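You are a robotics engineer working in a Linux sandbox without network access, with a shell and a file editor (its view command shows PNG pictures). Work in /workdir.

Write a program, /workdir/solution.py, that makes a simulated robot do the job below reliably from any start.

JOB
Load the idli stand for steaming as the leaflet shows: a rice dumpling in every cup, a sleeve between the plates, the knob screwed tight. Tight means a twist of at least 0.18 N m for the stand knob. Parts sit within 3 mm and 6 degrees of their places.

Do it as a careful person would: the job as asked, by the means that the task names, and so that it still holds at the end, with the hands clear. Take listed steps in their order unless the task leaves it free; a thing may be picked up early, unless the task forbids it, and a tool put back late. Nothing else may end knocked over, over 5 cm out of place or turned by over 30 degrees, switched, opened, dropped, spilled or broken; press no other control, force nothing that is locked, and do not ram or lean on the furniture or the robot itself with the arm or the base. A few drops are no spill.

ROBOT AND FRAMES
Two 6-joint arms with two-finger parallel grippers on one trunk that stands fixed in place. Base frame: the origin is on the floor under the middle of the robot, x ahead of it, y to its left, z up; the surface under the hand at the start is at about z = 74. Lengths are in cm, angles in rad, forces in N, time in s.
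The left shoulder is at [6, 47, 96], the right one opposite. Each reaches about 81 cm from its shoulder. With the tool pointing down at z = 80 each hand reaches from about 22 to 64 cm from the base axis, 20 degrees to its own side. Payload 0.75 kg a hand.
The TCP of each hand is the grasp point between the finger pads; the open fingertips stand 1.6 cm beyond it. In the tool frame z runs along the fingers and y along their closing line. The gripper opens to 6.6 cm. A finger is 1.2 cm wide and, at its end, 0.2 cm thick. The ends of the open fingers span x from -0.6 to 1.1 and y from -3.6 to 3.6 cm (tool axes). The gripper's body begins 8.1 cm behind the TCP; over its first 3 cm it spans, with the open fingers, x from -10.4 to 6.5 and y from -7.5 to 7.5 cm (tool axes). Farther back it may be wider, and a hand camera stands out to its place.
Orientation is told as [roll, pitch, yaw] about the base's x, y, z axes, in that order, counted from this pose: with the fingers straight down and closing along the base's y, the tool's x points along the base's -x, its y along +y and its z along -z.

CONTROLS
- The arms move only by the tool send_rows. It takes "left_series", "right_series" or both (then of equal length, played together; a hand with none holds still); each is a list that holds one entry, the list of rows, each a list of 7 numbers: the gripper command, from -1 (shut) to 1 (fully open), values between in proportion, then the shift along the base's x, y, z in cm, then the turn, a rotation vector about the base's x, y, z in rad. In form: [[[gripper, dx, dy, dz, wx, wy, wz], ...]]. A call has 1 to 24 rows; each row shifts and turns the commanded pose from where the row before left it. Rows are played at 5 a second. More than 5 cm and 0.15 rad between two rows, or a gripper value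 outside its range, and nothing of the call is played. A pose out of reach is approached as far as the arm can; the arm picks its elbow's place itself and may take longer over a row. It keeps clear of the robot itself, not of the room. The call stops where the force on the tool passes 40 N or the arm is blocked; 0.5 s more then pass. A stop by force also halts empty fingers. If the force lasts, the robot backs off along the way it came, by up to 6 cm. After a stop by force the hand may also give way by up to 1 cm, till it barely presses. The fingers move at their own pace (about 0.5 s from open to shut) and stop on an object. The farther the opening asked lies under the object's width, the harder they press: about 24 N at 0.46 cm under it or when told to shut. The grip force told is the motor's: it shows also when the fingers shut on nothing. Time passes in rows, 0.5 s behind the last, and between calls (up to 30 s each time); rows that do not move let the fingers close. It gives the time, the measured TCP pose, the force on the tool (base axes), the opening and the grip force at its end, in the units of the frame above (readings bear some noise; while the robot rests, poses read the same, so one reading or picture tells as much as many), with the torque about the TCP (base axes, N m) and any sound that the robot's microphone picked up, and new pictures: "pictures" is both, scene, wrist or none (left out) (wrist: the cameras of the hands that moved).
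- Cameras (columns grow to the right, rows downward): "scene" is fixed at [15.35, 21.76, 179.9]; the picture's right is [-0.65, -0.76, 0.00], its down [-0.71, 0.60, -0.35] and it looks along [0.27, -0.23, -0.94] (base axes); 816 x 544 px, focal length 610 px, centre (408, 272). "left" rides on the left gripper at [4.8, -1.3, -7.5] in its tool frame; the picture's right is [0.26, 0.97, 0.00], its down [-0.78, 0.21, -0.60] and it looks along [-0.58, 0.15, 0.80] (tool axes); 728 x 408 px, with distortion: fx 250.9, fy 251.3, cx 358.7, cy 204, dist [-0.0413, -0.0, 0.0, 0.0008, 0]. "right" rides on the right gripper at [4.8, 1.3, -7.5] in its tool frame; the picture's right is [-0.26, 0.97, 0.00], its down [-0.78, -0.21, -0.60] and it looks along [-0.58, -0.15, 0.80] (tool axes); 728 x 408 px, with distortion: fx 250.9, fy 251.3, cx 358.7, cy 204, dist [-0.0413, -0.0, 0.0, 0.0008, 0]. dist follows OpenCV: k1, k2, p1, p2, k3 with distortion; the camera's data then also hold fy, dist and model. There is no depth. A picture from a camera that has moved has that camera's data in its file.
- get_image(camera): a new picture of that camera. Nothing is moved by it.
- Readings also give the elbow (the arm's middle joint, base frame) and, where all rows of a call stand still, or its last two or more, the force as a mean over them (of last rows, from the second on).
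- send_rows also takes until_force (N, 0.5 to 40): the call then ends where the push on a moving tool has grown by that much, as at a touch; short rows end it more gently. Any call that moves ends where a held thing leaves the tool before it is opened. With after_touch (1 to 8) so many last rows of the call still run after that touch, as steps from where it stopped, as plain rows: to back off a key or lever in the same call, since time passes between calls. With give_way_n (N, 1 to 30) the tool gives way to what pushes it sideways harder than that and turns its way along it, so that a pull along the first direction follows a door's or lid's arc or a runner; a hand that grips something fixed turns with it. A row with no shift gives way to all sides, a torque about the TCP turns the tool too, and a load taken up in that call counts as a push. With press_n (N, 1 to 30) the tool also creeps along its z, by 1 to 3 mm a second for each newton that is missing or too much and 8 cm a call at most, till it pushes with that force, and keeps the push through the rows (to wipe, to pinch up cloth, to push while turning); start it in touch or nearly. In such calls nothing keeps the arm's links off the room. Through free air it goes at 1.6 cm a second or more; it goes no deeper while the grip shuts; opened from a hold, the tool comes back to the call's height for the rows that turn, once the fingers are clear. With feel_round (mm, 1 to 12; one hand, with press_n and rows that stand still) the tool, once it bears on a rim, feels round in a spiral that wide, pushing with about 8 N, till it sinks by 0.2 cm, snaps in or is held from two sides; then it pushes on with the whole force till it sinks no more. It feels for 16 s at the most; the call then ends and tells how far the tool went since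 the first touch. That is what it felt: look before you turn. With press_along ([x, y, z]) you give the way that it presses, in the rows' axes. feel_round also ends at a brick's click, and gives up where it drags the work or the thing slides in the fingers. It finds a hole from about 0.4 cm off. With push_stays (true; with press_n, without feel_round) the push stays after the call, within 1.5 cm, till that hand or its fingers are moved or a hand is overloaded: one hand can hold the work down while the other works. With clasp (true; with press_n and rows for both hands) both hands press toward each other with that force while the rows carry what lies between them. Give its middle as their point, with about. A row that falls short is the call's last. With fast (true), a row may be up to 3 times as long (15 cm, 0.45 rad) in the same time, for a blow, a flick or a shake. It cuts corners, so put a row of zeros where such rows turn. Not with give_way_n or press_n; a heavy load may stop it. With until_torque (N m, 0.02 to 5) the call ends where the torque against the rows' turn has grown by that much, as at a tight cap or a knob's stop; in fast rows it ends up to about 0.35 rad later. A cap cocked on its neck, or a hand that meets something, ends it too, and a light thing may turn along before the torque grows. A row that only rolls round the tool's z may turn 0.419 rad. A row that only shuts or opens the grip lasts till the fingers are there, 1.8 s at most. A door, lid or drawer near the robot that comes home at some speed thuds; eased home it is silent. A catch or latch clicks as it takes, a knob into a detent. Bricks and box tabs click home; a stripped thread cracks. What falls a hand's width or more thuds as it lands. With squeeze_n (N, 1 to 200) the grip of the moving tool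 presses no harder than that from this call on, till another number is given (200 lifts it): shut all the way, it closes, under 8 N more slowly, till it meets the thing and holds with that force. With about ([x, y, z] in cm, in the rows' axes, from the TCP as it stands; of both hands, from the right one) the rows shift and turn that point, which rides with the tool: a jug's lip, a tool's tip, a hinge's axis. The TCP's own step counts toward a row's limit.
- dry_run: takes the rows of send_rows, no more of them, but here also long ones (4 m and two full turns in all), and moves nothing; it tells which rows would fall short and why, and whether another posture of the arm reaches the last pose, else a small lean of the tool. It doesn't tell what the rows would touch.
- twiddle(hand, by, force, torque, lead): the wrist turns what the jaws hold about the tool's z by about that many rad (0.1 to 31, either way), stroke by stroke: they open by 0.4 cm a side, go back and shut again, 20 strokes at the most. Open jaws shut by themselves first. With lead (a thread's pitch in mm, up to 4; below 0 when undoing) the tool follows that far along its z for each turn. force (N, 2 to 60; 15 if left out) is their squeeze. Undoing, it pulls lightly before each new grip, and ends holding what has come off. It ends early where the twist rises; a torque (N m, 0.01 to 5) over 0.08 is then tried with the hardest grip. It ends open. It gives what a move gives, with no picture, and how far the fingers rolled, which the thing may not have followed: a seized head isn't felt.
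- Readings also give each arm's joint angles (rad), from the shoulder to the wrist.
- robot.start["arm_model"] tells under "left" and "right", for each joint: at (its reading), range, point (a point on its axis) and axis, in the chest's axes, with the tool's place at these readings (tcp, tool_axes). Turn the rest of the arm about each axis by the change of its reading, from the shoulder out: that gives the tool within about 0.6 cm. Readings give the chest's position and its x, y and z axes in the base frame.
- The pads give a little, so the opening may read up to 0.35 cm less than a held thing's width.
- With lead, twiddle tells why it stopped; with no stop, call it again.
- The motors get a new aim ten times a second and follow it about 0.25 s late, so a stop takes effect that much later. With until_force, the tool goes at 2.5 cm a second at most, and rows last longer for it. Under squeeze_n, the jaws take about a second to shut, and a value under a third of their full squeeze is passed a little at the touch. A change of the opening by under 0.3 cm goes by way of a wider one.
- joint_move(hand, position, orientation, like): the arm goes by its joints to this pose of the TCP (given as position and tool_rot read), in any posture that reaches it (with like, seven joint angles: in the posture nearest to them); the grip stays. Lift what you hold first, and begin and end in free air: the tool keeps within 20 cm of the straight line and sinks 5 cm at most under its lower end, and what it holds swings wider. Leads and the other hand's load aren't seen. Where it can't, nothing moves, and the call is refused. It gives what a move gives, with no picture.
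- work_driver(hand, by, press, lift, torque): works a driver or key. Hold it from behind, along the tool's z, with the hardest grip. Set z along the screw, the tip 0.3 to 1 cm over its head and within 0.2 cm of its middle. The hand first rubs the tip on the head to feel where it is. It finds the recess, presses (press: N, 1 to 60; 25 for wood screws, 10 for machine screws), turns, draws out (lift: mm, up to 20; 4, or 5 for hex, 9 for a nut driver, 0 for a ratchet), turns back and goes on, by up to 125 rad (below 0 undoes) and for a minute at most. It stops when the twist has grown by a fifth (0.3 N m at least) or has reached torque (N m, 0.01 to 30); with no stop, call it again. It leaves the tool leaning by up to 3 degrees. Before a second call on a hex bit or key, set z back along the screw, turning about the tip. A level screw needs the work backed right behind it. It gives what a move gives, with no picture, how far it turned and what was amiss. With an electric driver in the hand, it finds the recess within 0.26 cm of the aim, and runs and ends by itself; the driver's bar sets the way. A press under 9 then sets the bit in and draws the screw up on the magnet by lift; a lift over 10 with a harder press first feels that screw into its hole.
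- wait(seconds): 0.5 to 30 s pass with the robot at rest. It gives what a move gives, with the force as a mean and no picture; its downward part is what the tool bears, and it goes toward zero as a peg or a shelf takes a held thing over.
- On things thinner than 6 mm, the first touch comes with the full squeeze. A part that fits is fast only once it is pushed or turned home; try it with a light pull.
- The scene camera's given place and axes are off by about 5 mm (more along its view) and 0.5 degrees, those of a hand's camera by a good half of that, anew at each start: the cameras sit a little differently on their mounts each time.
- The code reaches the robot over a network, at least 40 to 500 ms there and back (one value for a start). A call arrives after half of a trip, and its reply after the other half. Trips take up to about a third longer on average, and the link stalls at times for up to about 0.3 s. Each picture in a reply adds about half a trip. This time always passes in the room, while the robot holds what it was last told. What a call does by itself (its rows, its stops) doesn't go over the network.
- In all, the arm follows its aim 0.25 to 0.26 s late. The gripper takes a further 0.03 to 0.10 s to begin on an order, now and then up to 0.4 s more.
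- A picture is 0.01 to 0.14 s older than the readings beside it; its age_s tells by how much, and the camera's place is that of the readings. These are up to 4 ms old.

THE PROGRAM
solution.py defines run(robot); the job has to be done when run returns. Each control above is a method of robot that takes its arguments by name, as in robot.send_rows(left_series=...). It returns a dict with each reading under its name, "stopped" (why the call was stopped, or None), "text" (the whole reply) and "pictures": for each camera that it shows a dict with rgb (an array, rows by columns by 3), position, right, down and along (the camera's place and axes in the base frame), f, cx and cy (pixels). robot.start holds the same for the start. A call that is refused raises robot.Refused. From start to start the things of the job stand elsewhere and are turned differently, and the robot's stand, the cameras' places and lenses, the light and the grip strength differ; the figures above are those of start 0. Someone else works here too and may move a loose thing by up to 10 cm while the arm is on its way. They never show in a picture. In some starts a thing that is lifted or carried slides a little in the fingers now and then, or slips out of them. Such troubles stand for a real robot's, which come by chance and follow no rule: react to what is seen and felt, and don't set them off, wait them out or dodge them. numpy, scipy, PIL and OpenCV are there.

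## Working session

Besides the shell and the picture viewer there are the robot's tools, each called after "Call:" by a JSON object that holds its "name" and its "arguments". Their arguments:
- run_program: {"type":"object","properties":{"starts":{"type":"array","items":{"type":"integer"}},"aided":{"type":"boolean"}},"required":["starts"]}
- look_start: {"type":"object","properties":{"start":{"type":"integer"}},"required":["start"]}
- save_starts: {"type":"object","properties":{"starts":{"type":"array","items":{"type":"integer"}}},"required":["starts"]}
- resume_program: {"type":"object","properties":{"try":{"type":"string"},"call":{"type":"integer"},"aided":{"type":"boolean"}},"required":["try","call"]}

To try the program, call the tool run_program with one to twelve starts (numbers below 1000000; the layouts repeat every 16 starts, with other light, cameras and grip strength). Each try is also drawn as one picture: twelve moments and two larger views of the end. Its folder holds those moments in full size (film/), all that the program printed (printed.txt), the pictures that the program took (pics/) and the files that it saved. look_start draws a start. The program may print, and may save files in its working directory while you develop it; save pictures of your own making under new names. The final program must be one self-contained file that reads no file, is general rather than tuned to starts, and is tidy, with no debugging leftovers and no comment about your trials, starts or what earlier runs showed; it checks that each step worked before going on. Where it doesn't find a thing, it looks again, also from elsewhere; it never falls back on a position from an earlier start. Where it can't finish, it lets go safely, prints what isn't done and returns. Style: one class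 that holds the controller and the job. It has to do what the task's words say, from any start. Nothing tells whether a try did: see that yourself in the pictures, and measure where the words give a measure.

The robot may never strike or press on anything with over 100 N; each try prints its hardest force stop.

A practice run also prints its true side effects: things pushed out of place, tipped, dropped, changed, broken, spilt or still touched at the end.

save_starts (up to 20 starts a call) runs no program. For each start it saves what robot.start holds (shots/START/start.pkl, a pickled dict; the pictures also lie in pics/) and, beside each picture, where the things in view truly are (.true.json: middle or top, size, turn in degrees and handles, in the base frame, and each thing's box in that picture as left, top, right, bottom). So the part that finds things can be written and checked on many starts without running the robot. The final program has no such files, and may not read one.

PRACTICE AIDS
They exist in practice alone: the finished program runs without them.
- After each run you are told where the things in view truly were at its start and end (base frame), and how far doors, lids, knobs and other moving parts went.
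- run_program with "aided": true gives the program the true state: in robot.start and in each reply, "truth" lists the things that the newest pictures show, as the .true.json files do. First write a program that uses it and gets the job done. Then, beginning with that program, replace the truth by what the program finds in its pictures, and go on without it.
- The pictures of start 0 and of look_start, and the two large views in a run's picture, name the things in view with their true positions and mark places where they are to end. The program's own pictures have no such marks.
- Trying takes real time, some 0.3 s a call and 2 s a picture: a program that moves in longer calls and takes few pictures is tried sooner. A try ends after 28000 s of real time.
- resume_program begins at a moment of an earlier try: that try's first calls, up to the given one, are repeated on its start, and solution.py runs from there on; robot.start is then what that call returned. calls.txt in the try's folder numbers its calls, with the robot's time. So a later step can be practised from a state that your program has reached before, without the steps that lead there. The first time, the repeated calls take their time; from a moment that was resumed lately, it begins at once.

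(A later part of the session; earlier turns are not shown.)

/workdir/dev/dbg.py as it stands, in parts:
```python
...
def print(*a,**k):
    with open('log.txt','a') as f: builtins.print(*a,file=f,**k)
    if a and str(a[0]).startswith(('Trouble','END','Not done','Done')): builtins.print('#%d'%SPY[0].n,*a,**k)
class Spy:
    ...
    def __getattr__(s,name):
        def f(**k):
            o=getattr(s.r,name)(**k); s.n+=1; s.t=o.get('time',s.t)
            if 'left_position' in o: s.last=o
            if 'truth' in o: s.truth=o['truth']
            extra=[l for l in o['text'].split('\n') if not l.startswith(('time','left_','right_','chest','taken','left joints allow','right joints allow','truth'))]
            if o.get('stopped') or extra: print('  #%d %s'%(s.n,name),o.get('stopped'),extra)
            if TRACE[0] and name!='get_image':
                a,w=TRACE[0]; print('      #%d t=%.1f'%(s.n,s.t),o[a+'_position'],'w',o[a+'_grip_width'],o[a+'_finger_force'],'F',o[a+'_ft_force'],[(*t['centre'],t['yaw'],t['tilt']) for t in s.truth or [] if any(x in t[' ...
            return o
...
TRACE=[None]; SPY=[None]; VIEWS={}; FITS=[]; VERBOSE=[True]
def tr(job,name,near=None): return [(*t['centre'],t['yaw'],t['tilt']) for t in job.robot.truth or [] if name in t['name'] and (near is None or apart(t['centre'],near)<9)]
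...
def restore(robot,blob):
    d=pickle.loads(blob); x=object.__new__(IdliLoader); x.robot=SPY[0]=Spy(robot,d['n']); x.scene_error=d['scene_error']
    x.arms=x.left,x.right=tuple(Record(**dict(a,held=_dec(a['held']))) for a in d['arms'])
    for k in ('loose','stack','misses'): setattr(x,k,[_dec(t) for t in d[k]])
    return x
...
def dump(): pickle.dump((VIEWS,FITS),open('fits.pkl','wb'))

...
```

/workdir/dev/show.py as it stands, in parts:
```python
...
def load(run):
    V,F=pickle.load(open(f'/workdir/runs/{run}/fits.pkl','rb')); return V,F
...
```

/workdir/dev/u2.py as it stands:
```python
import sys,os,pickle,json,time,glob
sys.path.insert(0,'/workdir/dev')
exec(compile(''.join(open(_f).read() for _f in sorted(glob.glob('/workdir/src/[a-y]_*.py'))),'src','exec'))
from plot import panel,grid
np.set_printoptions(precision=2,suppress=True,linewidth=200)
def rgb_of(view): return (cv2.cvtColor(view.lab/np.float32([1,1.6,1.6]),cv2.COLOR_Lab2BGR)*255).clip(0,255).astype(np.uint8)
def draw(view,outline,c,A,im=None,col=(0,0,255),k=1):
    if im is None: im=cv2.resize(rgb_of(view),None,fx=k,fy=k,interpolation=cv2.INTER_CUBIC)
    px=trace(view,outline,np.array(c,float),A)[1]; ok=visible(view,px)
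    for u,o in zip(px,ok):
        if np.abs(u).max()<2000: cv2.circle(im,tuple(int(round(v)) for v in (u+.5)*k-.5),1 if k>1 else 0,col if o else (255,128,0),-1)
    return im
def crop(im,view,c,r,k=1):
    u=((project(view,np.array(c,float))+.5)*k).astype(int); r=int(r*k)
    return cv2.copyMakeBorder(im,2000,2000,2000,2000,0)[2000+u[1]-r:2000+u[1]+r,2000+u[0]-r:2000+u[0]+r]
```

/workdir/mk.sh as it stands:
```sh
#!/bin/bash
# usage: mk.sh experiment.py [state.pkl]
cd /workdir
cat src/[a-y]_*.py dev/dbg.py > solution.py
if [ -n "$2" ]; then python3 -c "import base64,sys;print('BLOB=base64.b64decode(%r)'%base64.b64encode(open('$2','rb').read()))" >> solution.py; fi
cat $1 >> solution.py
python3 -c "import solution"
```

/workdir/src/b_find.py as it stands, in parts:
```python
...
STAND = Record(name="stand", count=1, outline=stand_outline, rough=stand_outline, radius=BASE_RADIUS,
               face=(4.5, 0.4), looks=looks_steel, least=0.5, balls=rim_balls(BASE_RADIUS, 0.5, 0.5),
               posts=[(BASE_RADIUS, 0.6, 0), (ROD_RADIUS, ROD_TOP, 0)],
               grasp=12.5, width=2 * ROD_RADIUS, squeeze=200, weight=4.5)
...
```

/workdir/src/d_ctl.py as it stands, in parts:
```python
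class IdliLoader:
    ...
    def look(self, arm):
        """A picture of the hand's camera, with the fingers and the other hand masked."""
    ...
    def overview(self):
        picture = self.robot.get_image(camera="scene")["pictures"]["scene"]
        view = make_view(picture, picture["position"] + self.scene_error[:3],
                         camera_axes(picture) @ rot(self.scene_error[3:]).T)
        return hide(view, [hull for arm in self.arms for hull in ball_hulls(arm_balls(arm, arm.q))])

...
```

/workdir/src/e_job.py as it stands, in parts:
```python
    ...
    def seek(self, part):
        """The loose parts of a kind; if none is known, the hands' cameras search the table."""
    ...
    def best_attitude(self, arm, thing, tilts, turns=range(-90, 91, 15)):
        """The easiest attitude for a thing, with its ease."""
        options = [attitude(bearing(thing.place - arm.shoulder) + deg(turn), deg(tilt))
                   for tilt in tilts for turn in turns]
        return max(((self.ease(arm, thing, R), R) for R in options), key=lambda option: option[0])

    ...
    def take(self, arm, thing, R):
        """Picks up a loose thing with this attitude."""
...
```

View /workdir/dev/a.png

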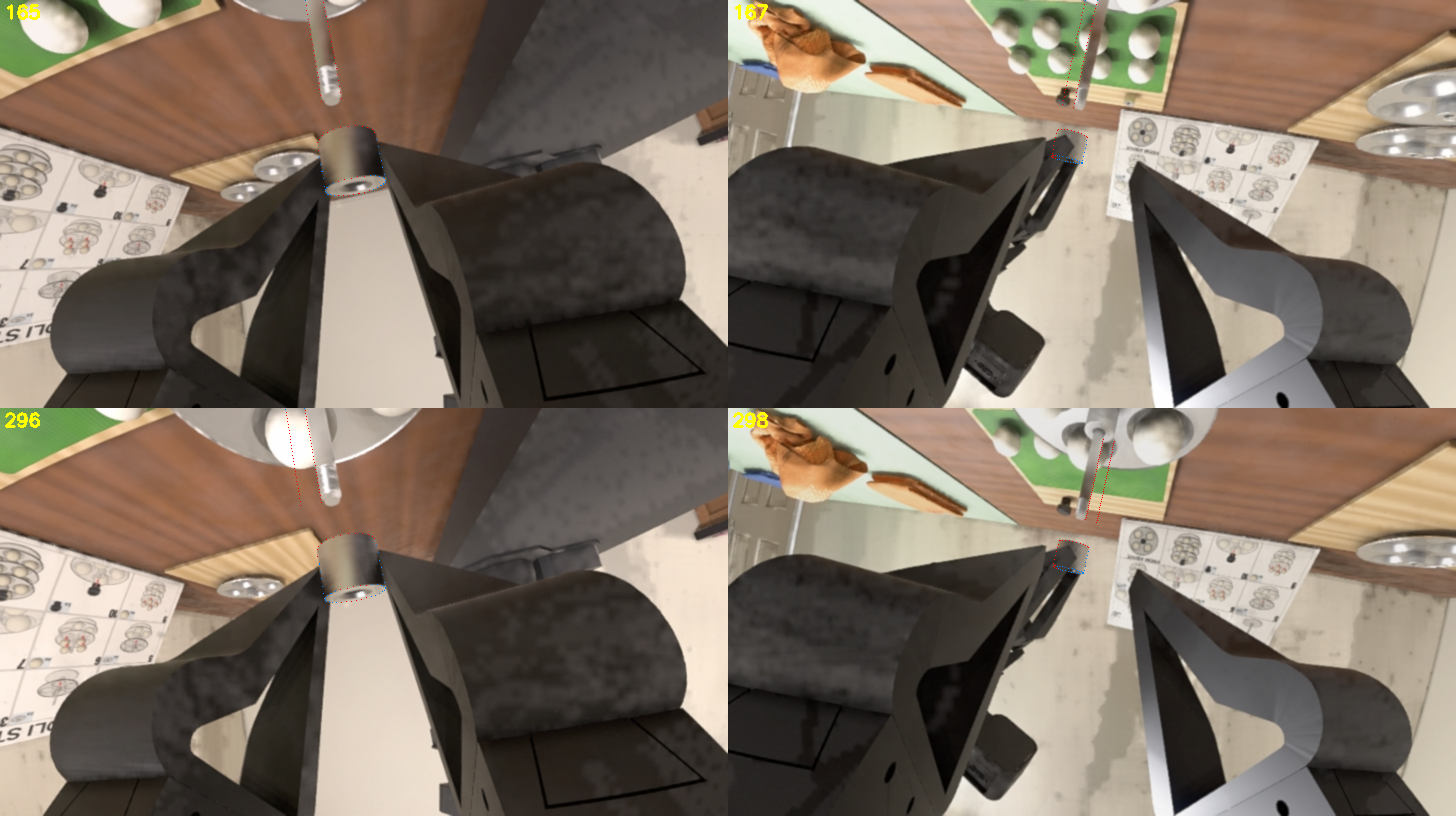

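View /workdir/dev/b.png

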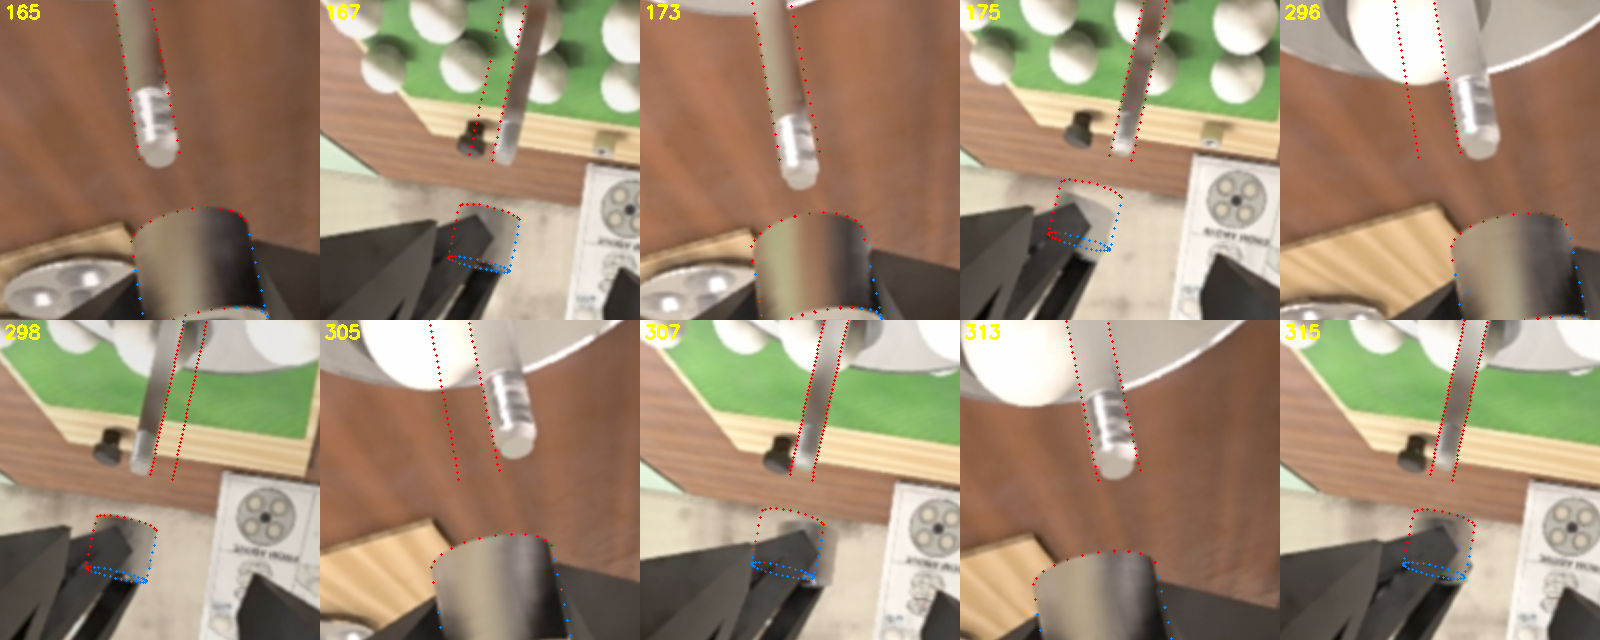

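```bash
cd /workdir && for s in 3 4 6; do echo "### $s"; grep -E "^==|Trouble| rod |misalign|sleeve \[.* 9[0-9]\.|send_rows|joint_move|plate \[.* 9[0-9]\." runs/017_start$s/log.txt | grep -v add_dumpling | cut -c1-170 | head -64; done
```

```text
### 3
== #28 t=56 bring_stand
== #57 t=97 add_plate
   took plate [49.02 52.42 74.91] yaw -68 tilt 40 w 2.01 [(48.6, 52.5, 79.5, 90.0, 0)]
    #69 plate [31.35 -2.05 93.17] ('d', [-0.01, -0.01, 0.03], 'q 0.84 seen 0.45', [-0.3, 0.3, 16.1])
    #72 plate [31.17 -2.05 92.2 ] ('d', [-0.11, -0.01, -0.0], 'q 0.63 seen 0.92', [-0.5, -1.0, 15.9])
    #72 rod [31.18 -2.08 90.3 ] ('d', [-0.02, 0.05, 0.0], 'q 3.77 seen 0.00', [0.0, 0.0, 0.0])
    #75 plate [31.2  -2.07 92.32] ('d', [0.07, -0.09, -0.09], 'q 0.57 seen 0.86', [-0.3, -0.7, 15.2])
    #75 rod [31.18 -2.08 90.3 ] ('d', [0.0, 0.0, 0.0], 'q 3.75 seen 0.00', [0.0, 0.0, 0.0])
   misalignment [-0.08 -0.04  0.  ] true [array([-0.1,  0.1])]
Trouble: the dumpling was not gripped well.
== #98 t=175 recover
== #178 t=309 add_sleeve
   took sleeve [ 66.18 -11.47  74.77] yaw 31 tilt 42 w 1.93 [(65.6, -4.4, 75.8, 91.0, 0), (65.4, -11.6, 78.5, 96.0, 0)]
    #198 sleeve [31.54 -1.96 92.24] ('d', [-0.0, -0.16, -0.01], 'q 0.76 seen 0.43', [0.3, -0.1, 58.0])
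    #198 sleeve [31.53 -2.11 92.23] ('d', [0.0, -0.0, -0.0], 'q 0.79 seen 0.43', [0.3, -0.0, 58.0])
    #198 rod [31.43 -2.04 90.3 ] ('d', [-0.15, 0.03, 0.0], 'q 3.03 seen 0.00', [0.0, 0.0, 0.0])
    #200 sleeve [31.51 -2.15 92.27] None
    #202 sleeve [31.51 -2.16 92.29] ('d', [0.23, 0.33, 0.09], 'q 0.57 seen 0.34', [0.2, -0.3, 58.1])
    #202 rod [31.43 -2.04 90.3 ] ('d', [-0.56, -0.83, 0.0], 'q 3.08 seen 0.00', [0.0, 0.0, 0.0])
   misalignment [-0.5 -1.3  0. ] true [array([-0.4,  0. ])]
    #210 sleeve [30.94 -3.4  92.18] ('d', [0.01, 0.01, -0.0], 'q 0.75 seen 0.43', [-0.1, -0.0, 58.2])
    #210 sleeve [30.94 -3.39 92.17] ('d', [-0.0, 0.0, -0.0], 'q 0.79 seen 0.43', [-0.1, -0.0, 58.2])
    #210 rod [31.01 -3.45 90.3 ] ('d', [-0.05, 0.01, 0.0], 'q 1.98 seen 0.00', [0.0, 0.0, 0.0])
    #212 sleeve [30.9  -3.43 92.22] ('d', [-0.42, -0.73, -0.37], 'q 0.51 seen 0.54', [-0.1, -0.1, 58.3])
    #212 rod [31.01 -3.45 90.3 ] None
    #214 sleeve [30.93 -3.41 92.23] ('d', [-0.11, 0.49, 0.11], 'q 0.69 seen 0.39', [-0.1, -0.1, 58.3])
    #214 rod [31.01 -3.45 90.3 ] None
    #216 sleeve [30.94 -3.41 92.26] ('d', [-0.56, 0.7, -0.49], 'q 0.51 seen 0.50', [-0.1, 0.1, 58.4])
    #216 rod [31.01 -3.45 90.3 ] ('d', [0.1, 0.54, 0.0], 'q 2.30 seen 0.00', [0.0, 0.0, 0.0])
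   misalignment [ 0.02 -0.07  0.  ] true [array([0.2, 1.3])]
    #223 sleeve [30.92 -3.37 92.09] ('d', [-0.01, -0.02, 0.0], 'q 0.75 seen 0.43', [-0.2, -0.2, 58.1])
    #223 sleeve [30.91 -3.38 92.09] ('d', [-0.0, 0.0, -0.0], 'q 0.78 seen 0.43', [-0.2, -0.2, 58.1])
    #223 rod [30.96 -3.48 90.3 ] ('d', [0.0, 0.0, 0.0], 'q 1.96 seen 0.00', [0.0, 0.0, 0.0])
    #225 sleeve [30.86 -3.44 92.12] ('d', [-0.28, -0.61, -0.01], 'q 0.43 seen 0.46', [-0.3, -0.1, 58.2])
    #225 rod [30.96 -3.48 90.3 ] ('d', [0.2, 0.54, 0.0], 'q 2.17 seen 0.00', [0.0, 0.0, 0.0])
   misalignment [0.3  1.21 0.  ] true [array([0.3, 1.3])]
== #238 t=398 add_plate
  #248 send_rows stopped in row 10 (left hand): the held thing left the tool; the commanded pose is now the measured one ['stopped in row 10 (left hand): the held thing l
Trouble: the left arm was stopped.
== #248 t=415 recover
== #258 t=429 add_plate
    #270 plate [31.5  -2.11 93.07] ('d', [-0.02, -0.05, 0.02], 'q 0.79 seen 0.46', [0.0, 0.3, 66.6])
    #273 plate [31.31 -2.09 92.08] ('d', [0.06, 0.13, -0.06], 'q 0.62 seen 0.83', [-0.5, -1.0, 68.2])
    #273 rod [31.32 -2.09 90.3 ] ('d', [0.0, 0.0, 0.0], 'q 3.84 seen 0.00', [0.0, 0.0, 0.0])
    #276 plate [31.29 -2.1  92.19] ('d', [0.07, -0.04, -0.08], 'q 0.57 seen 0.95', [-1.1, -0.3, 67.3])
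    #276 rod [31.32 -2.09 90.3 ] ('d', [-0.12, -0.0, 0.0], 'q 3.98 seen 0.00', [0.0, 0.0, 0.0])
   misalignment [-0.15 -0.18  0.  ] true [array([-0.2,  0. ])]
    #281 plate [31.3  -2.42 92.77] None
    #285 plate [31.04 -2.29 92.22] None
    #288 plate [31.03 -2.28 92.25] None
    #291 plate [31.02 -2.31 92.32] None
    #294 plate [31.02 -2.31 92.36] None
Trouble: the rod's end is not to be seen from two sides.
== #294 t=506 recover
== #312 t=536 add_plate
    #324 plate [31.63 -2.19 92.98] ('d', [-0.01, -0.01, -0.01], 'q 0.80 seen 0.45', [-0.1, -0.7, -112.3])
    #327 plate [31.34 -2.07 92.1 ] ('d', [0.08, 0.16, -0.07], 'q 0.61 seen 0.85', [0.6, 0.1, -112.0])
    #327 rod [31.35 -2.19 90.3 ] ('d', [-0.01, 0.02, 0.0], 'q 3.95 seen 0.00', [0.0, 0.0, 0.0])
    #330 plate [31.41 -2.07 92.23] ('d', [0.08, -0.14, -0.03], 'q 0.60 seen 0.87', [0.1, 0.1, -112.8])
    #330 rod [31.35 -2.19 90.3 ] ('d', [-0.12, -0.0, 0.0], 'q 3.66 seen 0.00', [0.0, 0.0, 0.0])
   misalignment [-0.27 -0.33  0.  ] true [array([-0.3, -0.1])]
== #403 t=694 add_sleeve
   took sleeve [66.01 -4.47 74.82] yaw 35 tilt 51 w 2.02 [(65.6, -4.3, 79.2, 93.0, 0)]
    #417 sleeve [31.29 -2.39 92.07] ('d', [0.01, -0.1, -0.06], 'q 0.87 seen 0.41', [0.0, 0.2, 52.8])
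### 4
== #26 t=61 bring_stand
  #35 send_rows stopped in row 3 (left hand): the arm was blocked; the commanded pose is now the measured one ['stops so far: 1', 'stopped in row 3 (left hand): the arm w
Trouble: the left arm was stopped.
== #35 t=80 recover
  #37 send_rows None ['stops so far: 1']
  #38 joint_move None ['stops so far: 1']
  #39 send_rows stopped in row 7 (left hand): the arm was blocked; the commanded pose is now the measured one ['stops so far: 2', 'stopped in row 7 (left hand): the arm w
Trouble: the left arm was stopped.
== #39 t=86 recover
  #41 send_rows None ['stops so far: 2']
  #42 joint_move None ['stops so far: 2']
  #43 send_rows stopped in row 6 (left hand): the arm was blocked; the commanded pose is now the measured one ['stops so far: 3', 'stopped in row 6 (left hand): the arm w
Trouble: the left arm was stopped.
== #43 t=92 recover
  #45 send_rows None ['stops so far: 3']
  #46 joint_move None ['stops so far: 3']
  #47 send_rows None ['stops so far: 3']
  #48 send_rows None ['stops so far: 3']
  #49 send_rows None ['stops so far: 3']
  #50 send_rows None ['stops so far: 3']
  #51 send_rows None ['stops so far: 3']
  #52 send_rows None ['stops so far: 3']
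  #53 send_rows None ['stops so far: 3']
  #54 send_rows None ['stops so far: 3']
  #55 send_rows None ['stops so far: 3']
  #56 send_rows None ['stops so far: 3']
  #57 send_rows None ['stops so far: 3']
  #58 send_rows None ['stops so far: 3']
  #59 send_rows None ['stops so far: 3']
  #60 send_rows None ['stops so far: 3']
  #62 send_rows None ['stops so far: 3']
  #63 send_rows None ['stops so far: 3']
  #64 send_rows None ['stops so far: 3']
== #65 t=129 bring_stand
  #66 send_rows None ['stops so far: 3']
  #67 send_rows None ['stops so far: 3']
  #69 send_rows None ['stops so far: 3']
  #70 send_rows None ['stops so far: 3']
  #71 send_rows None ['stops so far: 3']
  #72 send_rows None ['stops so far: 3']
  #73 send_rows None ['stops so far: 3']
  #74 send_rows None ['stops so far: 3']
  #75 send_rows None ['stops so far: 3']
  #76 send_rows None ['stops so far: 3']
  #77 send_rows None ['stops so far: 3']
  #78 send_rows None ['stops so far: 3']
  #79 send_rows None ['stops so far: 3']
  #80 send_rows None ['stops so far: 3']
  #81 send_rows None ['stops so far: 3']
  #82 send_rows None ['stops so far: 3']
  #83 send_rows None ['stops so far: 3']
  #84 send_rows None ['stops so far: 3']
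  #85 send_rows None ['stops so far: 3']
  #86 send_rows None ['stops so far: 3']
  #87 send_rows None ['stops so far: 3']
  #88 send_rows None ['stops so far: 3']
  #89 send_rows None ['stops so far: 3']
  #90 send_rows None ['stops so far: 3']
  #91 send_rows None ['stops so far: 3']
  #92 send_rows None ['stops so far: 3']
== #93 t=176 add_plate
  #94 send_rows None ['stops so far: 3']
  #95 send_rows None ['stops so far: 3']
  #96 send_rows None ['stops so far: 3']
### 6
== #27 t=54 bring_stand
== #54 t=93 add_plate
   took plate [48.66 47.45 74.98] yaw -67 tilt 40 w 2.0 [(48.6, 47.6, 79.6, 90.0, 0)]
    #65 plate [31.07 -2.14 92.79] ('d', [-0.0, -0.06, 0.01], 'q 0.82 seen 0.44', [0.3, 0.3, 16.1])
    #68 plate [30.91 -2.28 92.24] ('d', [-0.15, -0.03, -0.12], 'q 0.65 seen 0.90', [-0.7, -0.5, 16.0])
    #68 rod [30.99 -2.22 90.3 ] ('d', [0.0, 0.0, 0.0], 'q 3.82 seen 0.00', [0.0, 0.0, 0.0])
    #71 plate [30.96 -2.28 92.32] ('d', [-0.12, -0.02, -0.19], 'q 0.62 seen 0.84', [-0.7, -0.2, 15.5])
    #71 rod [30.99 -2.22 90.3 ] ('d', [-0.07, -0.0, 0.0], 'q 3.83 seen 0.00', [0.0, 0.0, 0.0])
   misalignment [0.08 0.03 0.  ] true [array([0.1, 0.1])]
== #142 t=257 add_sleeve
    #157 sleeve [31.09 -2.25 92.24] ('d', [-0.01, 0.0, -0.72], 'q 0.86 seen 0.68', [1.9, 0.6, 89.1])
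    #157 sleeve [31.08 -2.25 91.52] ('d', [0.0, 0.01, -0.0], 'q 0.91 seen 0.68', [2.0, 0.7, 89.1])
    #157 rod [31.09 -2.39 90.3 ] ('d', [-0.02, 0.0, 0.0], 'q 2.84 seen 0.00', [0.0, 0.0, 0.0])
    #159 sleeve [31.11 -2.34 91.44] ('d', [0.13, 0.35, 0.12], 'q 0.45 seen 0.36', [1.8, 0.5, 89.1])
    #159 rod [31.09 -2.39 90.3 ] ('d', [0.04, 0.12, 0.0], 'q 3.46 seen 0.00', [0.0, 0.0, 0.0])
   misalignment [-0.04 -0.31  0.  ] true [array([-0.1, -0.1])]
== #173 t=316 add_plate
    #184 plate [31.17 -2.32 92.75] ('d', [-0.02, -0.11, -0.01], 'q 0.79 seen 0.42', [0.7, -0.1, 61.0])
    #187 plate [31.05 -2.55 92.06] ('d', [-0.14, 0.0, -0.1], 'q 0.65 seen 0.81', [-0.9, -0.3, 61.3])
    #187 rod [31.09 -2.46 90.3 ] ('d', [-0.05, 0.12, 0.0], 'q 3.93 seen 0.00', [0.0, 0.0, 0.0])
    #190 plate [31.08 -2.56 92.11] ('d', [-0.13, -0.08, -0.14], 'q 0.60 seen 0.94', [-0.8, -0.2, 61.0])
    #190 rod [31.09 -2.46 90.3 ] ('d', [-0.1, -0.0, 0.0], 'q 3.79 seen 0.00', [0.0, 0.0, 0.0])
   misalignment [0.04 0.16 0.  ] true [array([0. , 0.2])]
== #258 t=465 add_sleeve
    #270 sleeve [31.05 -2.26 92.08] ('d', [0.06, 0.15, -0.13], 'q 0.81 seen 0.46', [-1.2, 1.5, 53.5])
    #270 sleeve [31.11 -2.1  91.95] ('d', [0.0, 0.0, -0.0], 'q 0.85 seen 0.46', [-1.2, 1.6, 53.5])
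    #270 rod [31.07 -2.42 90.3 ] ('d', [0.79, -0.14, 0.0], 'q 1.96 seen 0.00', [0.0, 0.0, 0.0])
    #272 sleeve [31.17 -2.18 91.97] None
    #274 sleeve [31.17 -2.18 91.99] None
    #276 sleeve [31.18 -2.18 92.01] None
    #279 sleeve [31.19 -2.15 92.09] None
Trouble: the rod's end is not to be seen from two sides.
== #279 t=505 recover
== #297 t=534 add_sleeve
    #311 sleeve [31.16 -2.28 92.16] ('d', [0.04, -0.07, -0.03], 'q 0.73 seen 0.48', [0.0, -0.4, -47.7])
    #311 sleeve [31.2  -2.35 92.13] ('d', [0.0, 0.0, -0.0], 'q 0.75 seen 0.46', [0.0, -0.4, -47.7])
    #311 rod [31.09 -2.42 90.3 ] ('d', [0.79, -0.14, 0.0], 'q 2.12 seen 0.00', [0.0, 0.0, 0.0])
    #313 sleeve [31.2  -2.44 92.15] ('d', [-0.1, 0.25, -0.4], 'q 0.53 seen 0.36', [0.1, -0.5, -47.5])
    #313 rod [31.09 -2.42 90.3 ] ('d', [0.06, 0.16, 0.0], 'q 3.25 seen 0.00', [0.0, 0.0, 0.0])
   misalignment [ 0.65 -0.3   0.  ] true [array([-0.2,  0. ])]
    #323 sleeve [31.8  -2.75 92.07] ('d', [0.02, 0.02, -0.07], 'q 0.76 seen 0.45', [-1.7, 0.0, -47.4])
    #323 sleeve [31.81 -2.74 92.  ] ('d', [-0.0, -0.01, 0.0], 'q 0.76 seen 0.45', [-1.8, 0.0, -47.4])
    #323 rod [31.86 -2.74 90.3 ] ('d', [-0.02, 0.0, 0.0], 'q 1.89 seen 0.00', [0.0, 0.0, 0.0])
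    #325 sleeve [31.87 -2.78 92.04] ('d', [-0.04, 0.28, -0.0], 'q 0.49 seen 0.38', [-1.6, -0.1, -47.4])
    #325 rod [31.86 -2.74 90.3 ] ('d', [0.07, 0.21, 0.0], 'q 3.78 seen 0.00', [0.0, 0.0, 0.0])
   misalignment [0.02 0.01 0.  ] true [array([-0.7,  0.4])]
    #332 sleeve [31.92 -2.59 92.1 ] ('d', [0.0, 0.04, -0.04], 'q 0.87 seen 0.45', [-2.3, 0.0, -47.4])
    #332 sleeve [31.92 -2.55 92.06] ('d', [-0.0, 0.0, -0.0], 'q 0.91 seen 0.45', [-2.4, 0.0, -47.4])
    #332 rod [31.89 -2.78 90.3 ] ('d', [-0.05, 0.01, 0.0], 'q 1.99 seen 0.00', [0.0, 0.0, 0.0])
    #334 sleeve [31.94 -2.6  92.03] None
    #336 sleeve [31.96 -2.6  92.05] ('d', [0.24, 0.1, 0.45], 'q 0.51 seen 0.36', [-2.2, -0.1, -47.4])
    #336 rod [31.89 -2.78 90.3 ] ('d', [0.01, 0.02, 0.0], 'q 3.82 seen 0.00', [0.0, 0.0, 0.0])
   misalignment [-0.1  -0.39  0.  ] true [array([-0.8,  0.3])]
    #345 sleeve [31.88 -3.   92.18] ('d', [0.0, 0.0, -0.01], 'q 0.94 seen 0.45', [-2.6, 0.0, -47.3])
    #345 sleeve [31.89 -3.   92.17] ('d', [0.0, 0.01, -0.0], 'q 0.94 seen 0.45', [-2.6, 0.0, -47.3])
    #345 rod [31.85 -2.98 90.3 ] ('d', [0.0, 0.0, 0.0], 'q 1.99 seen 0.00', [0.0, 0.0, 0.0])
    #347 sleeve [31.91 -3.09 92.16] None
    #349 sleeve [31.92 -3.09 92.17] None
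    #351 sleeve [31.95 -3.07 92.2 ] ('d', [0.1, 0.3, 0.07], 'q 0.65 seen 0.32', [-2.5, -0.1, -47.4])
    #351 rod [31.85 -2.98 90.3 ] ('d', [0.1, 0.64, 0.0], 'q 3.83 seen 0.00', [0.0, 0.0, 0.0])
   misalignment [0.04 0.41 0.  ] true [array([-0.8,  0.8])]
Trouble: the sleeve does not go on the rod.
== #354 t=612 recover
== #372 t=641 add_sleeve
```

```bash
cd /workdir && sed -i "s/'right joints allow','truth'/'right joints allow','truth','stops so far'/" dev/dbg.py && for s in 3 4 6; do grep -v "None \['stops so far" runs/017_start$s/log.txt > runs/017_start$s/l.txt; done; head -24 runs/017_start4/l.txt | cut -c1-420; sed -n 26,46p runs/017_start4/calls.txt | cut -c1-200; ls runs/017_start4 runs/017_start4/film | head -80
```

```text
== #26 t=61 bring_stand
    #29 stand [53.35  6.42 74.  ] ('d', [0.03, -0.23, -0.21], 'q 0.70 seen 0.48', [0.1, 0.1, 0.0])
  #35 send_rows stopped in row 3 (left hand): the arm was blocked; the commanded pose is now the measured one ['stops so far: 1', 'stopped in row 3 (left hand): the arm was blocked; the commanded pose is now the measured one']
T []
Trouble: the left arm was stopped.
== #35 t=80 recover
  #39 send_rows stopped in row 7 (left hand): the arm was blocked; the commanded pose is now the measured one ['stops so far: 2', 'stopped in row 7 (left hand): the arm was blocked; the commanded pose is now the measured one']
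T []
Trouble: the left arm was stopped.
== #39 t=86 recover
  #43 send_rows stopped in row 6 (left hand): the arm was blocked; the commanded pose is now the measured one ['stops so far: 3', 'stopped in row 6 (left hand): the arm was blocked; the commanded pose is now the measured one']
T []
Trouble: the left arm was stopped.
== #43 t=92 recover
T []
== #65 t=129 bring_stand
    #68 stand [30. 22. 74.] ('d', [0.16, -0.65, -0.58], 'q 0.70 seen 0.46', [0.1, -0.0, -0.0])
   took stand [30.16 21.35 73.42] yaw -86 tilt 48 w 0.53 [(29.9, 21.8, 85.2, 29.0, 1)]
    #93 plate [31.  -2.  75.8] None
    #93 stand [31. -2. 74.] ('d', [-0.16, 0.14, -0.36], 'q 0.90 seen 1.00', [-0.2, -0.4, -0.0])
T [('stand', 30.9, -1.8, 82.2, 22.0, 0)]
== #93 t=176 add_plate
    #97 plate [48.88 42.54 74.91] ('d', [-0.01, -0.02, 0.05], 'q 0.66 seen 0.77', [0.1, -0.0, 44.8])
   took plate [48.86 42.52 74.96] yaw -68 tilt 40 w 2.02 [(48.5, 42.4, 79.5, 90.0, 0)]
26 61.2 s get_image
27 65.7 s send_rows
28 69.8 s send_rows
29 70.1 s get_image
30 71.7 s send_rows
31 74.0 s send_rows
32 75.2 s send_rows
33 76.7 s send_rows
34 78.2 s send_rows
35 79.7 s send_rows
36 81.1 s wait
37 82.5 s send_rows
38 83.6 s joint_move
39 85.8 s send_rows
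40 87.2 s wait
41 88.4 s send_rows
42 89.5 s joint_move
43 91.6 s send_rows
44 92.9 s wait
45 94.2 s send_rows
46 95.3 s joint_move
runs/017_start4:
calls.txt
film
film.png
fits.pkl
l.txt
log.txt
pics
printed.txt
solution.py
state_124.pkl
state_140.pkl
state_159.pkl
state_176.pkl
state_191.pkl
state_226.pkl
state_244.pkl
state_26.pkl
state_264.pkl
state_282.pkl
state_303.pkl
state_321.pkl
state_341.pkl
state_35.pkl
state_359.pkl
state_388.pkl
state_39.pkl
state_406.pkl
state_43.pkl
state_437.pkl
state_471.pkl
state_485.pkl
state_498.pkl
state_514.pkl
state_531.pkl
state_568.pkl
state_587.pkl
state_619.pkl
state_627.pkl
state_634.pkl
state_643.pkl
state_65.pkl
state_650.pkl
state_659.pkl
state_666.pkl
state_675.pkl
state_724.pkl
state_732.pkl
state_739.pkl
state_748.pkl
state_797.pkl
state_805.pkl
state_854.pkl
state_862.pkl
state_910.pkl
state_93.pkl

runs/017_start4/film:
00_0s.png
01_81s.png
02_129s.png
03_260s.png
04_484s.png
05_715s.png
06_817s.png
07_1120s.png
08_1352s.png
09_1621s.png
10_1786s.png
11_1992s.png
```

View /workdir/runs/017_start4/film.png

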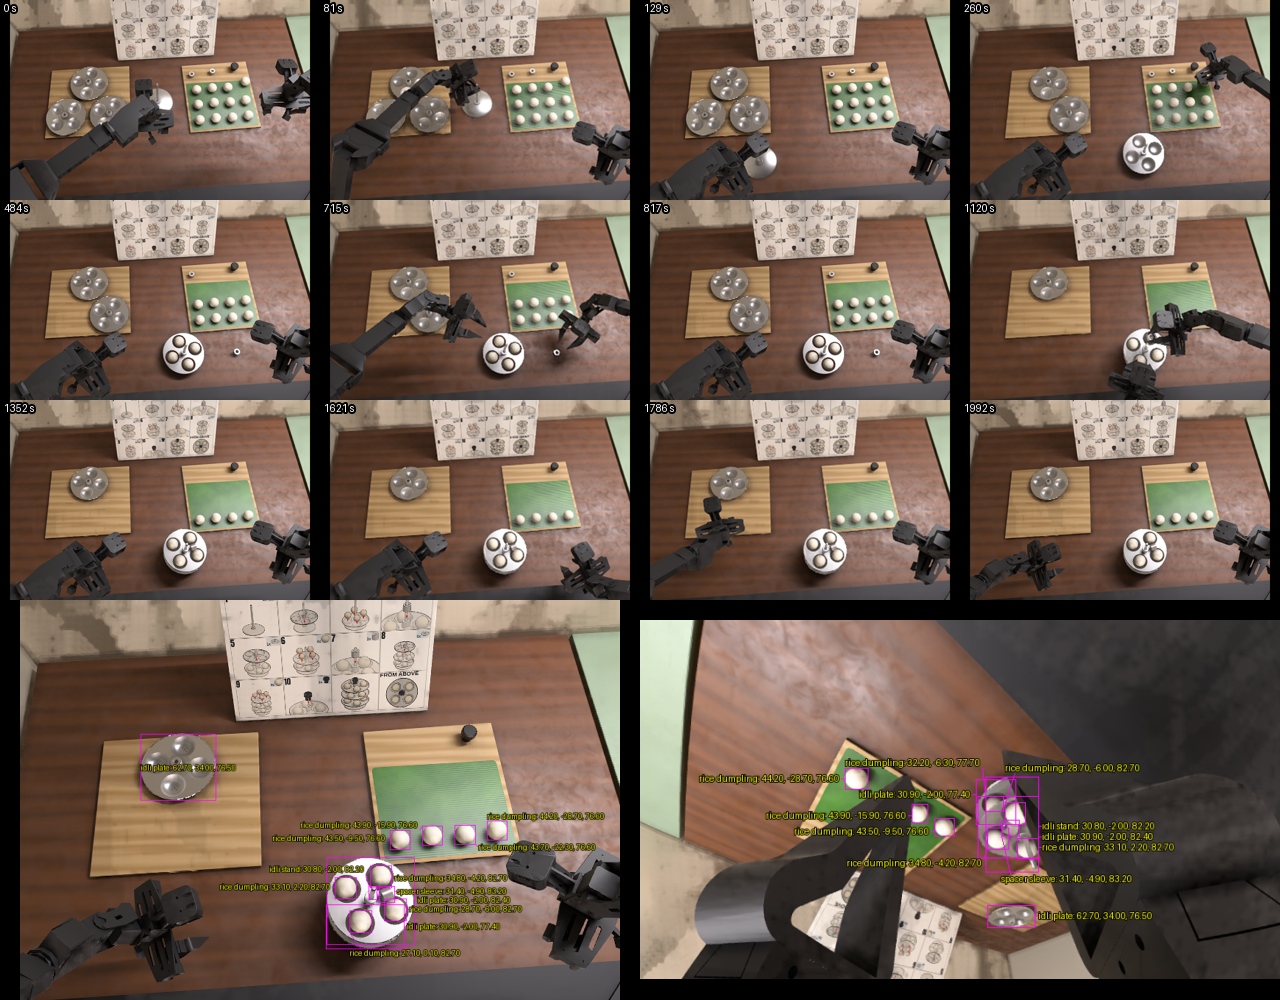

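```bash
cd /workdir && cat > dev/e10.py <<'EOF'
def run(robot):
    x=restore(robot,BLOB); L,R=x.arms; VERBOSE[0]=2
    TRACE[0]=('left',['stand'])
    f=x.play
    def play(arm,path,*a,**k):
        r=f(arm,path,*a,**k)
        print('   goal',np.round(path[-1],3).tolist(),'q',np.round(arm.q,3).tolist(),'cmd',np.round(arm.command,3).tolist(),'p',arm.p,'bias',np.round(arm.bias,3).tolist(),x.robot.last['left_torque'])
        return r
    x.play=play
    try:
        arm, stand = x.left, x.seek(STAND)[0]
        x.take(arm, stand, x.best_attitude(arm, stand, [48], (-30, -40, -20, 30))[1])
    except Exception as e: print('END',[f.name for f in traceback.extract_tb(e.__traceback__)],repr(e))
    x.look(L); print(tr(x,'stand')); x.overview(); dump()
EOF
./mk.sh dev/e10.py runs/017_start4/state_26.pkl
```

```text
(no output)
```

Call:
{"name": "resume_program", "arguments": {"try": "017_start4", "call": 26, "aided": true}}

```text
start 4: the program ran to its end; ended at 79 s after 11 calls; force stops 0; side effects: is stand is still touched; picture: runs/018_start4/film.png
truly, at the start (base frame, cm): idli stand middle [53.1, 6.3, 82.2], turned -90.0 degrees; idli plate middle [48.5, 42.5, 76.5], turned 90.0 degrees; rice dumpling middle [43.5, -9.5, 76.6], turned 91.0 degrees; rice dumpling middle [43.9, -15.9, 76.6], turned 141.0 degrees; rice dumpling middle [43.7, -22.3, 76.6], turned -169.0 degrees; rice dumpling middle [44.2, -28.7, 76.6], turned -119.0 degrees; spacer sleeve middle [63.9, -8.6, 75.8], turned 133.0 degrees; idli plate middle [48.5, 25.5, 76.5], turned 107.0 degrees; rice dumpling middle [50.0, -9.7, 76.6], turned 111.0 degrees; rice dumpling middle [50.4, -16.1, 76.6], turned 161.0 degrees; rice dumpling middle [50.3, -22.5, 76.6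], turned -149.0 degrees; rice dumpling middle [50.7, -28.9, 76.6], turned -99.0 degrees; spacer sleeve middle [64.8, -17.5, 75.8], turned 91.0 degrees; idli plate middle [62.7, 34.0, 76.5], turned 124.0 degrees; rice dumpling middle [56.5, -9.9, 76.6], turned 131.0 degrees; rice dumpling middle [56.9, -16.3, 76.6], turned -179.0 degrees
truly, at the end (base frame, cm): idli stand middle [52.7, 6.6, 82.5], turned -91.0 degrees; idli plate middle [48.5, 42.5, 76.5], turned 90.0 degrees; rice dumpling middle [43.5, -9.5, 76.6], turned 91.0 degrees; rice dumpling middle [43.9, -15.9, 76.6], turned 141.0 degrees; rice dumpling middle [43.7, -22.3, 76.6], turned -169.0 degrees; rice dumpling middle [44.2, -28.7, 76.6], turned -119.0 degrees; spacer sleeve middle [63.9, -8.6, 75.8], turned 133.0 degrees; idli plate middle [48.5, 25.5, 76.5], turned 107.0 degrees; rice dumpling middle [50.0, -9.7, 76.6], turned 111.0 degrees; rice dumpling middle [50.4, -16.1, 76.6], turned 161.0 degrees; rice dumpling middle [50.3, -22.5, 76.6], turned -149.0 degrees; rice dumpling middle [50.7, -28.9, 76.6], turned -99.0 degrees; spacer sleeve middle [64.8, -17.5, 75.8], turned 91.0 degrees; idli plate middle [62.7, 34.0, 76.5], turned 124.0 degrees; rice dumpling middle [56.5, -9.9, 76.6], turned 131.0 degrees; rice dumpling middle [56.9, -16.3, 76.6], turned -179.0 degrees
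#35 END ['run', 'f', 'take', 'f', 'move', 'follow'] RuntimeError('the left arm was stopped')
```

```bash
cd /workdir && cut -c1-330 runs/018_start4/log.txt; python3 - <<'EOF'
import pickle,numpy as np
d=pickle.load(open('shots/0/start.pkl','rb'))
print(d['arm_model']['left']['range'])
EOF
python3 dev/show.py 018_start4 36 1
```

```text
      #27 t=62.7 [20.65, 25.12, 101.1] w 2.99 0.1 F [1.0, -0.2, -0.5] []
      #28 t=66.8 [52.97, 10.49, 90.24] w 2.99 0.0 F [0.4, -0.6, 1.1] [(53.1, 6.3, 82.2, -90.0, 0)]
   goal [0.459, 0.635, 1.39, 0.996, 0.82, -1.548] q [0.45, 0.635, 1.395, 1.006, 0.827, -1.57] cmd [0.449, 0.632, 1.389, 1.005, 0.822, -1.56] p [52.89 10.18 89.92] bias [0.0, 0.004, -0.01, -0.008, -0.0, 0.011] [-0.03, 0.02, -0.11]
    #29 stand [53.35  6.42 74.  ] ('d', [0.07, -0.34, -0.34], 'q 0.72 seen 0.46', [0.0, -0.0, -0.0])
      #30 t=69.0 [53.34, 8.29, 88.76] w 2.99 0.1 F [-3.9, 2.4, 0.0] [(53.1, 6.3, 82.2, -90.0, 0)]
   goal [0.488, 0.697, 1.336, 1.001, 0.794, -1.537] q [0.487, 0.699, 1.331, 1.005, 0.795, -1.54] cmd [0.491, 0.693, 1.314, 0.997, 0.79, -1.523] p [53.24  7.96 88.45] bias [0.001, 0.003, -0.007, -0.01, -0.001, 0.013] [-0.02, 0.07, -0.08]
      #31 t=71.3 [53.71, 6.57, 87.02] w 2.99 0.1 F [1.2, -1.3, -0.3] [(53.1, 6.3, 82.2, -90.0, 0)]
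   goal [0.516, 0.762, 1.273, 1.001, 0.772, -1.519] q [0.515, 0.765, 1.263, 0.987, 0.775, -1.503] cmd [0.517, 0.738, 1.263, 0.997, 0.771, -1.507] p [53.59  6.24 86.71] bias [0.002, 0.001, -0.001, -0.001, -0.002, 0.003] [0.05, 0.01, 0.01]
      #32 t=73.0 [53.49, 6.5, 86.83] w 2.99 0.0 F [-0.2, 0.0, 0.5] [(53.1, 6.3, 82.2, -90.0, 0)]
   goal [0.516, 0.762, 1.273, 1.001, 0.772, -1.519] q [0.517, 0.765, 1.273, 1.001, 0.772, -1.518] cmd [0.518, 0.737, 1.268, 1.005, 0.769, -1.516] p [53.36  6.17 86.52] bias [0.001, 0.0, -0.001, -0.001, -0.003, 0.002] [-0.02, -0.04, 0.02]
    #32 move l [53.4   6.17 86.65] err [-0.04 -0.01 -0.13] [0.1 0.2 0. ] F [-0.2, 0.0, 0.5] w 2.99
      #33 t=74.2 [53.49, 6.51, 86.84] w 0.72 32.8 F [1.4, -1.1, -0.2] [(53.1, 6.3, 82.2, -90.0, 0)]
      #34 t=75.9 [53.26, 6.65, 87.11] w 0.73 33.2 F [2.5, -2.6, -9.9] [(52.8, 6.5, 82.5, -90.0, 1)]
   goal [0.516, 0.716, 1.252, 0.946, 0.811, -1.442] q [0.517, 0.761, 1.256, 0.951, 0.803, -1.443] cmd [0.518, 0.656, 1.231, 0.953, 0.81, -1.436] p [53.15  6.33 86.8 ] bias [0.001, -0.027, -0.003, -0.004, 0.002, 0.003] [-0.06, -0.07, 0.1]
  #35 send_rows stopped in row 3 (left hand): the arm was blocked; the commanded pose is now the measured one ['stopped in row 3 (left hand): the arm was blocked; the commanded pose is now the measured one']
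      #35 t=77.8 [53.19, 6.71, 87.23] w 0.7 33.3 F [1.2, -0.2, -3.9] [(52.7, 6.6, 82.6, -91.0, 1)]
   goal [0.516, 0.716, 1.252, 0.946, 0.811, -1.442] q [0.517, 0.76, 1.25, 0.936, 0.814, -1.441] cmd [0.517, 0.76, 1.25, 0.936, 0.814, -1.441] p [53.09  6.39 86.92] bias [0.001, -0.027, -0.003, -0.004, 0.002, 0.003] [-0.08, 0.04, -0.06]
END ['run', 'f', 'take', 'f', 'move', 'follow'] RuntimeError('the left arm was stopped')
[(52.7, 6.6, 82.6, -91.0, 1)]
[[-3.05433, 3.05433], [-1.81514, 1.22173], [0.0, 0.0], [0.03491, 3.10669], [-3.05433, 3.05433], [-1.8326, 2.19911], [-3.05433, 3.05433]]
```

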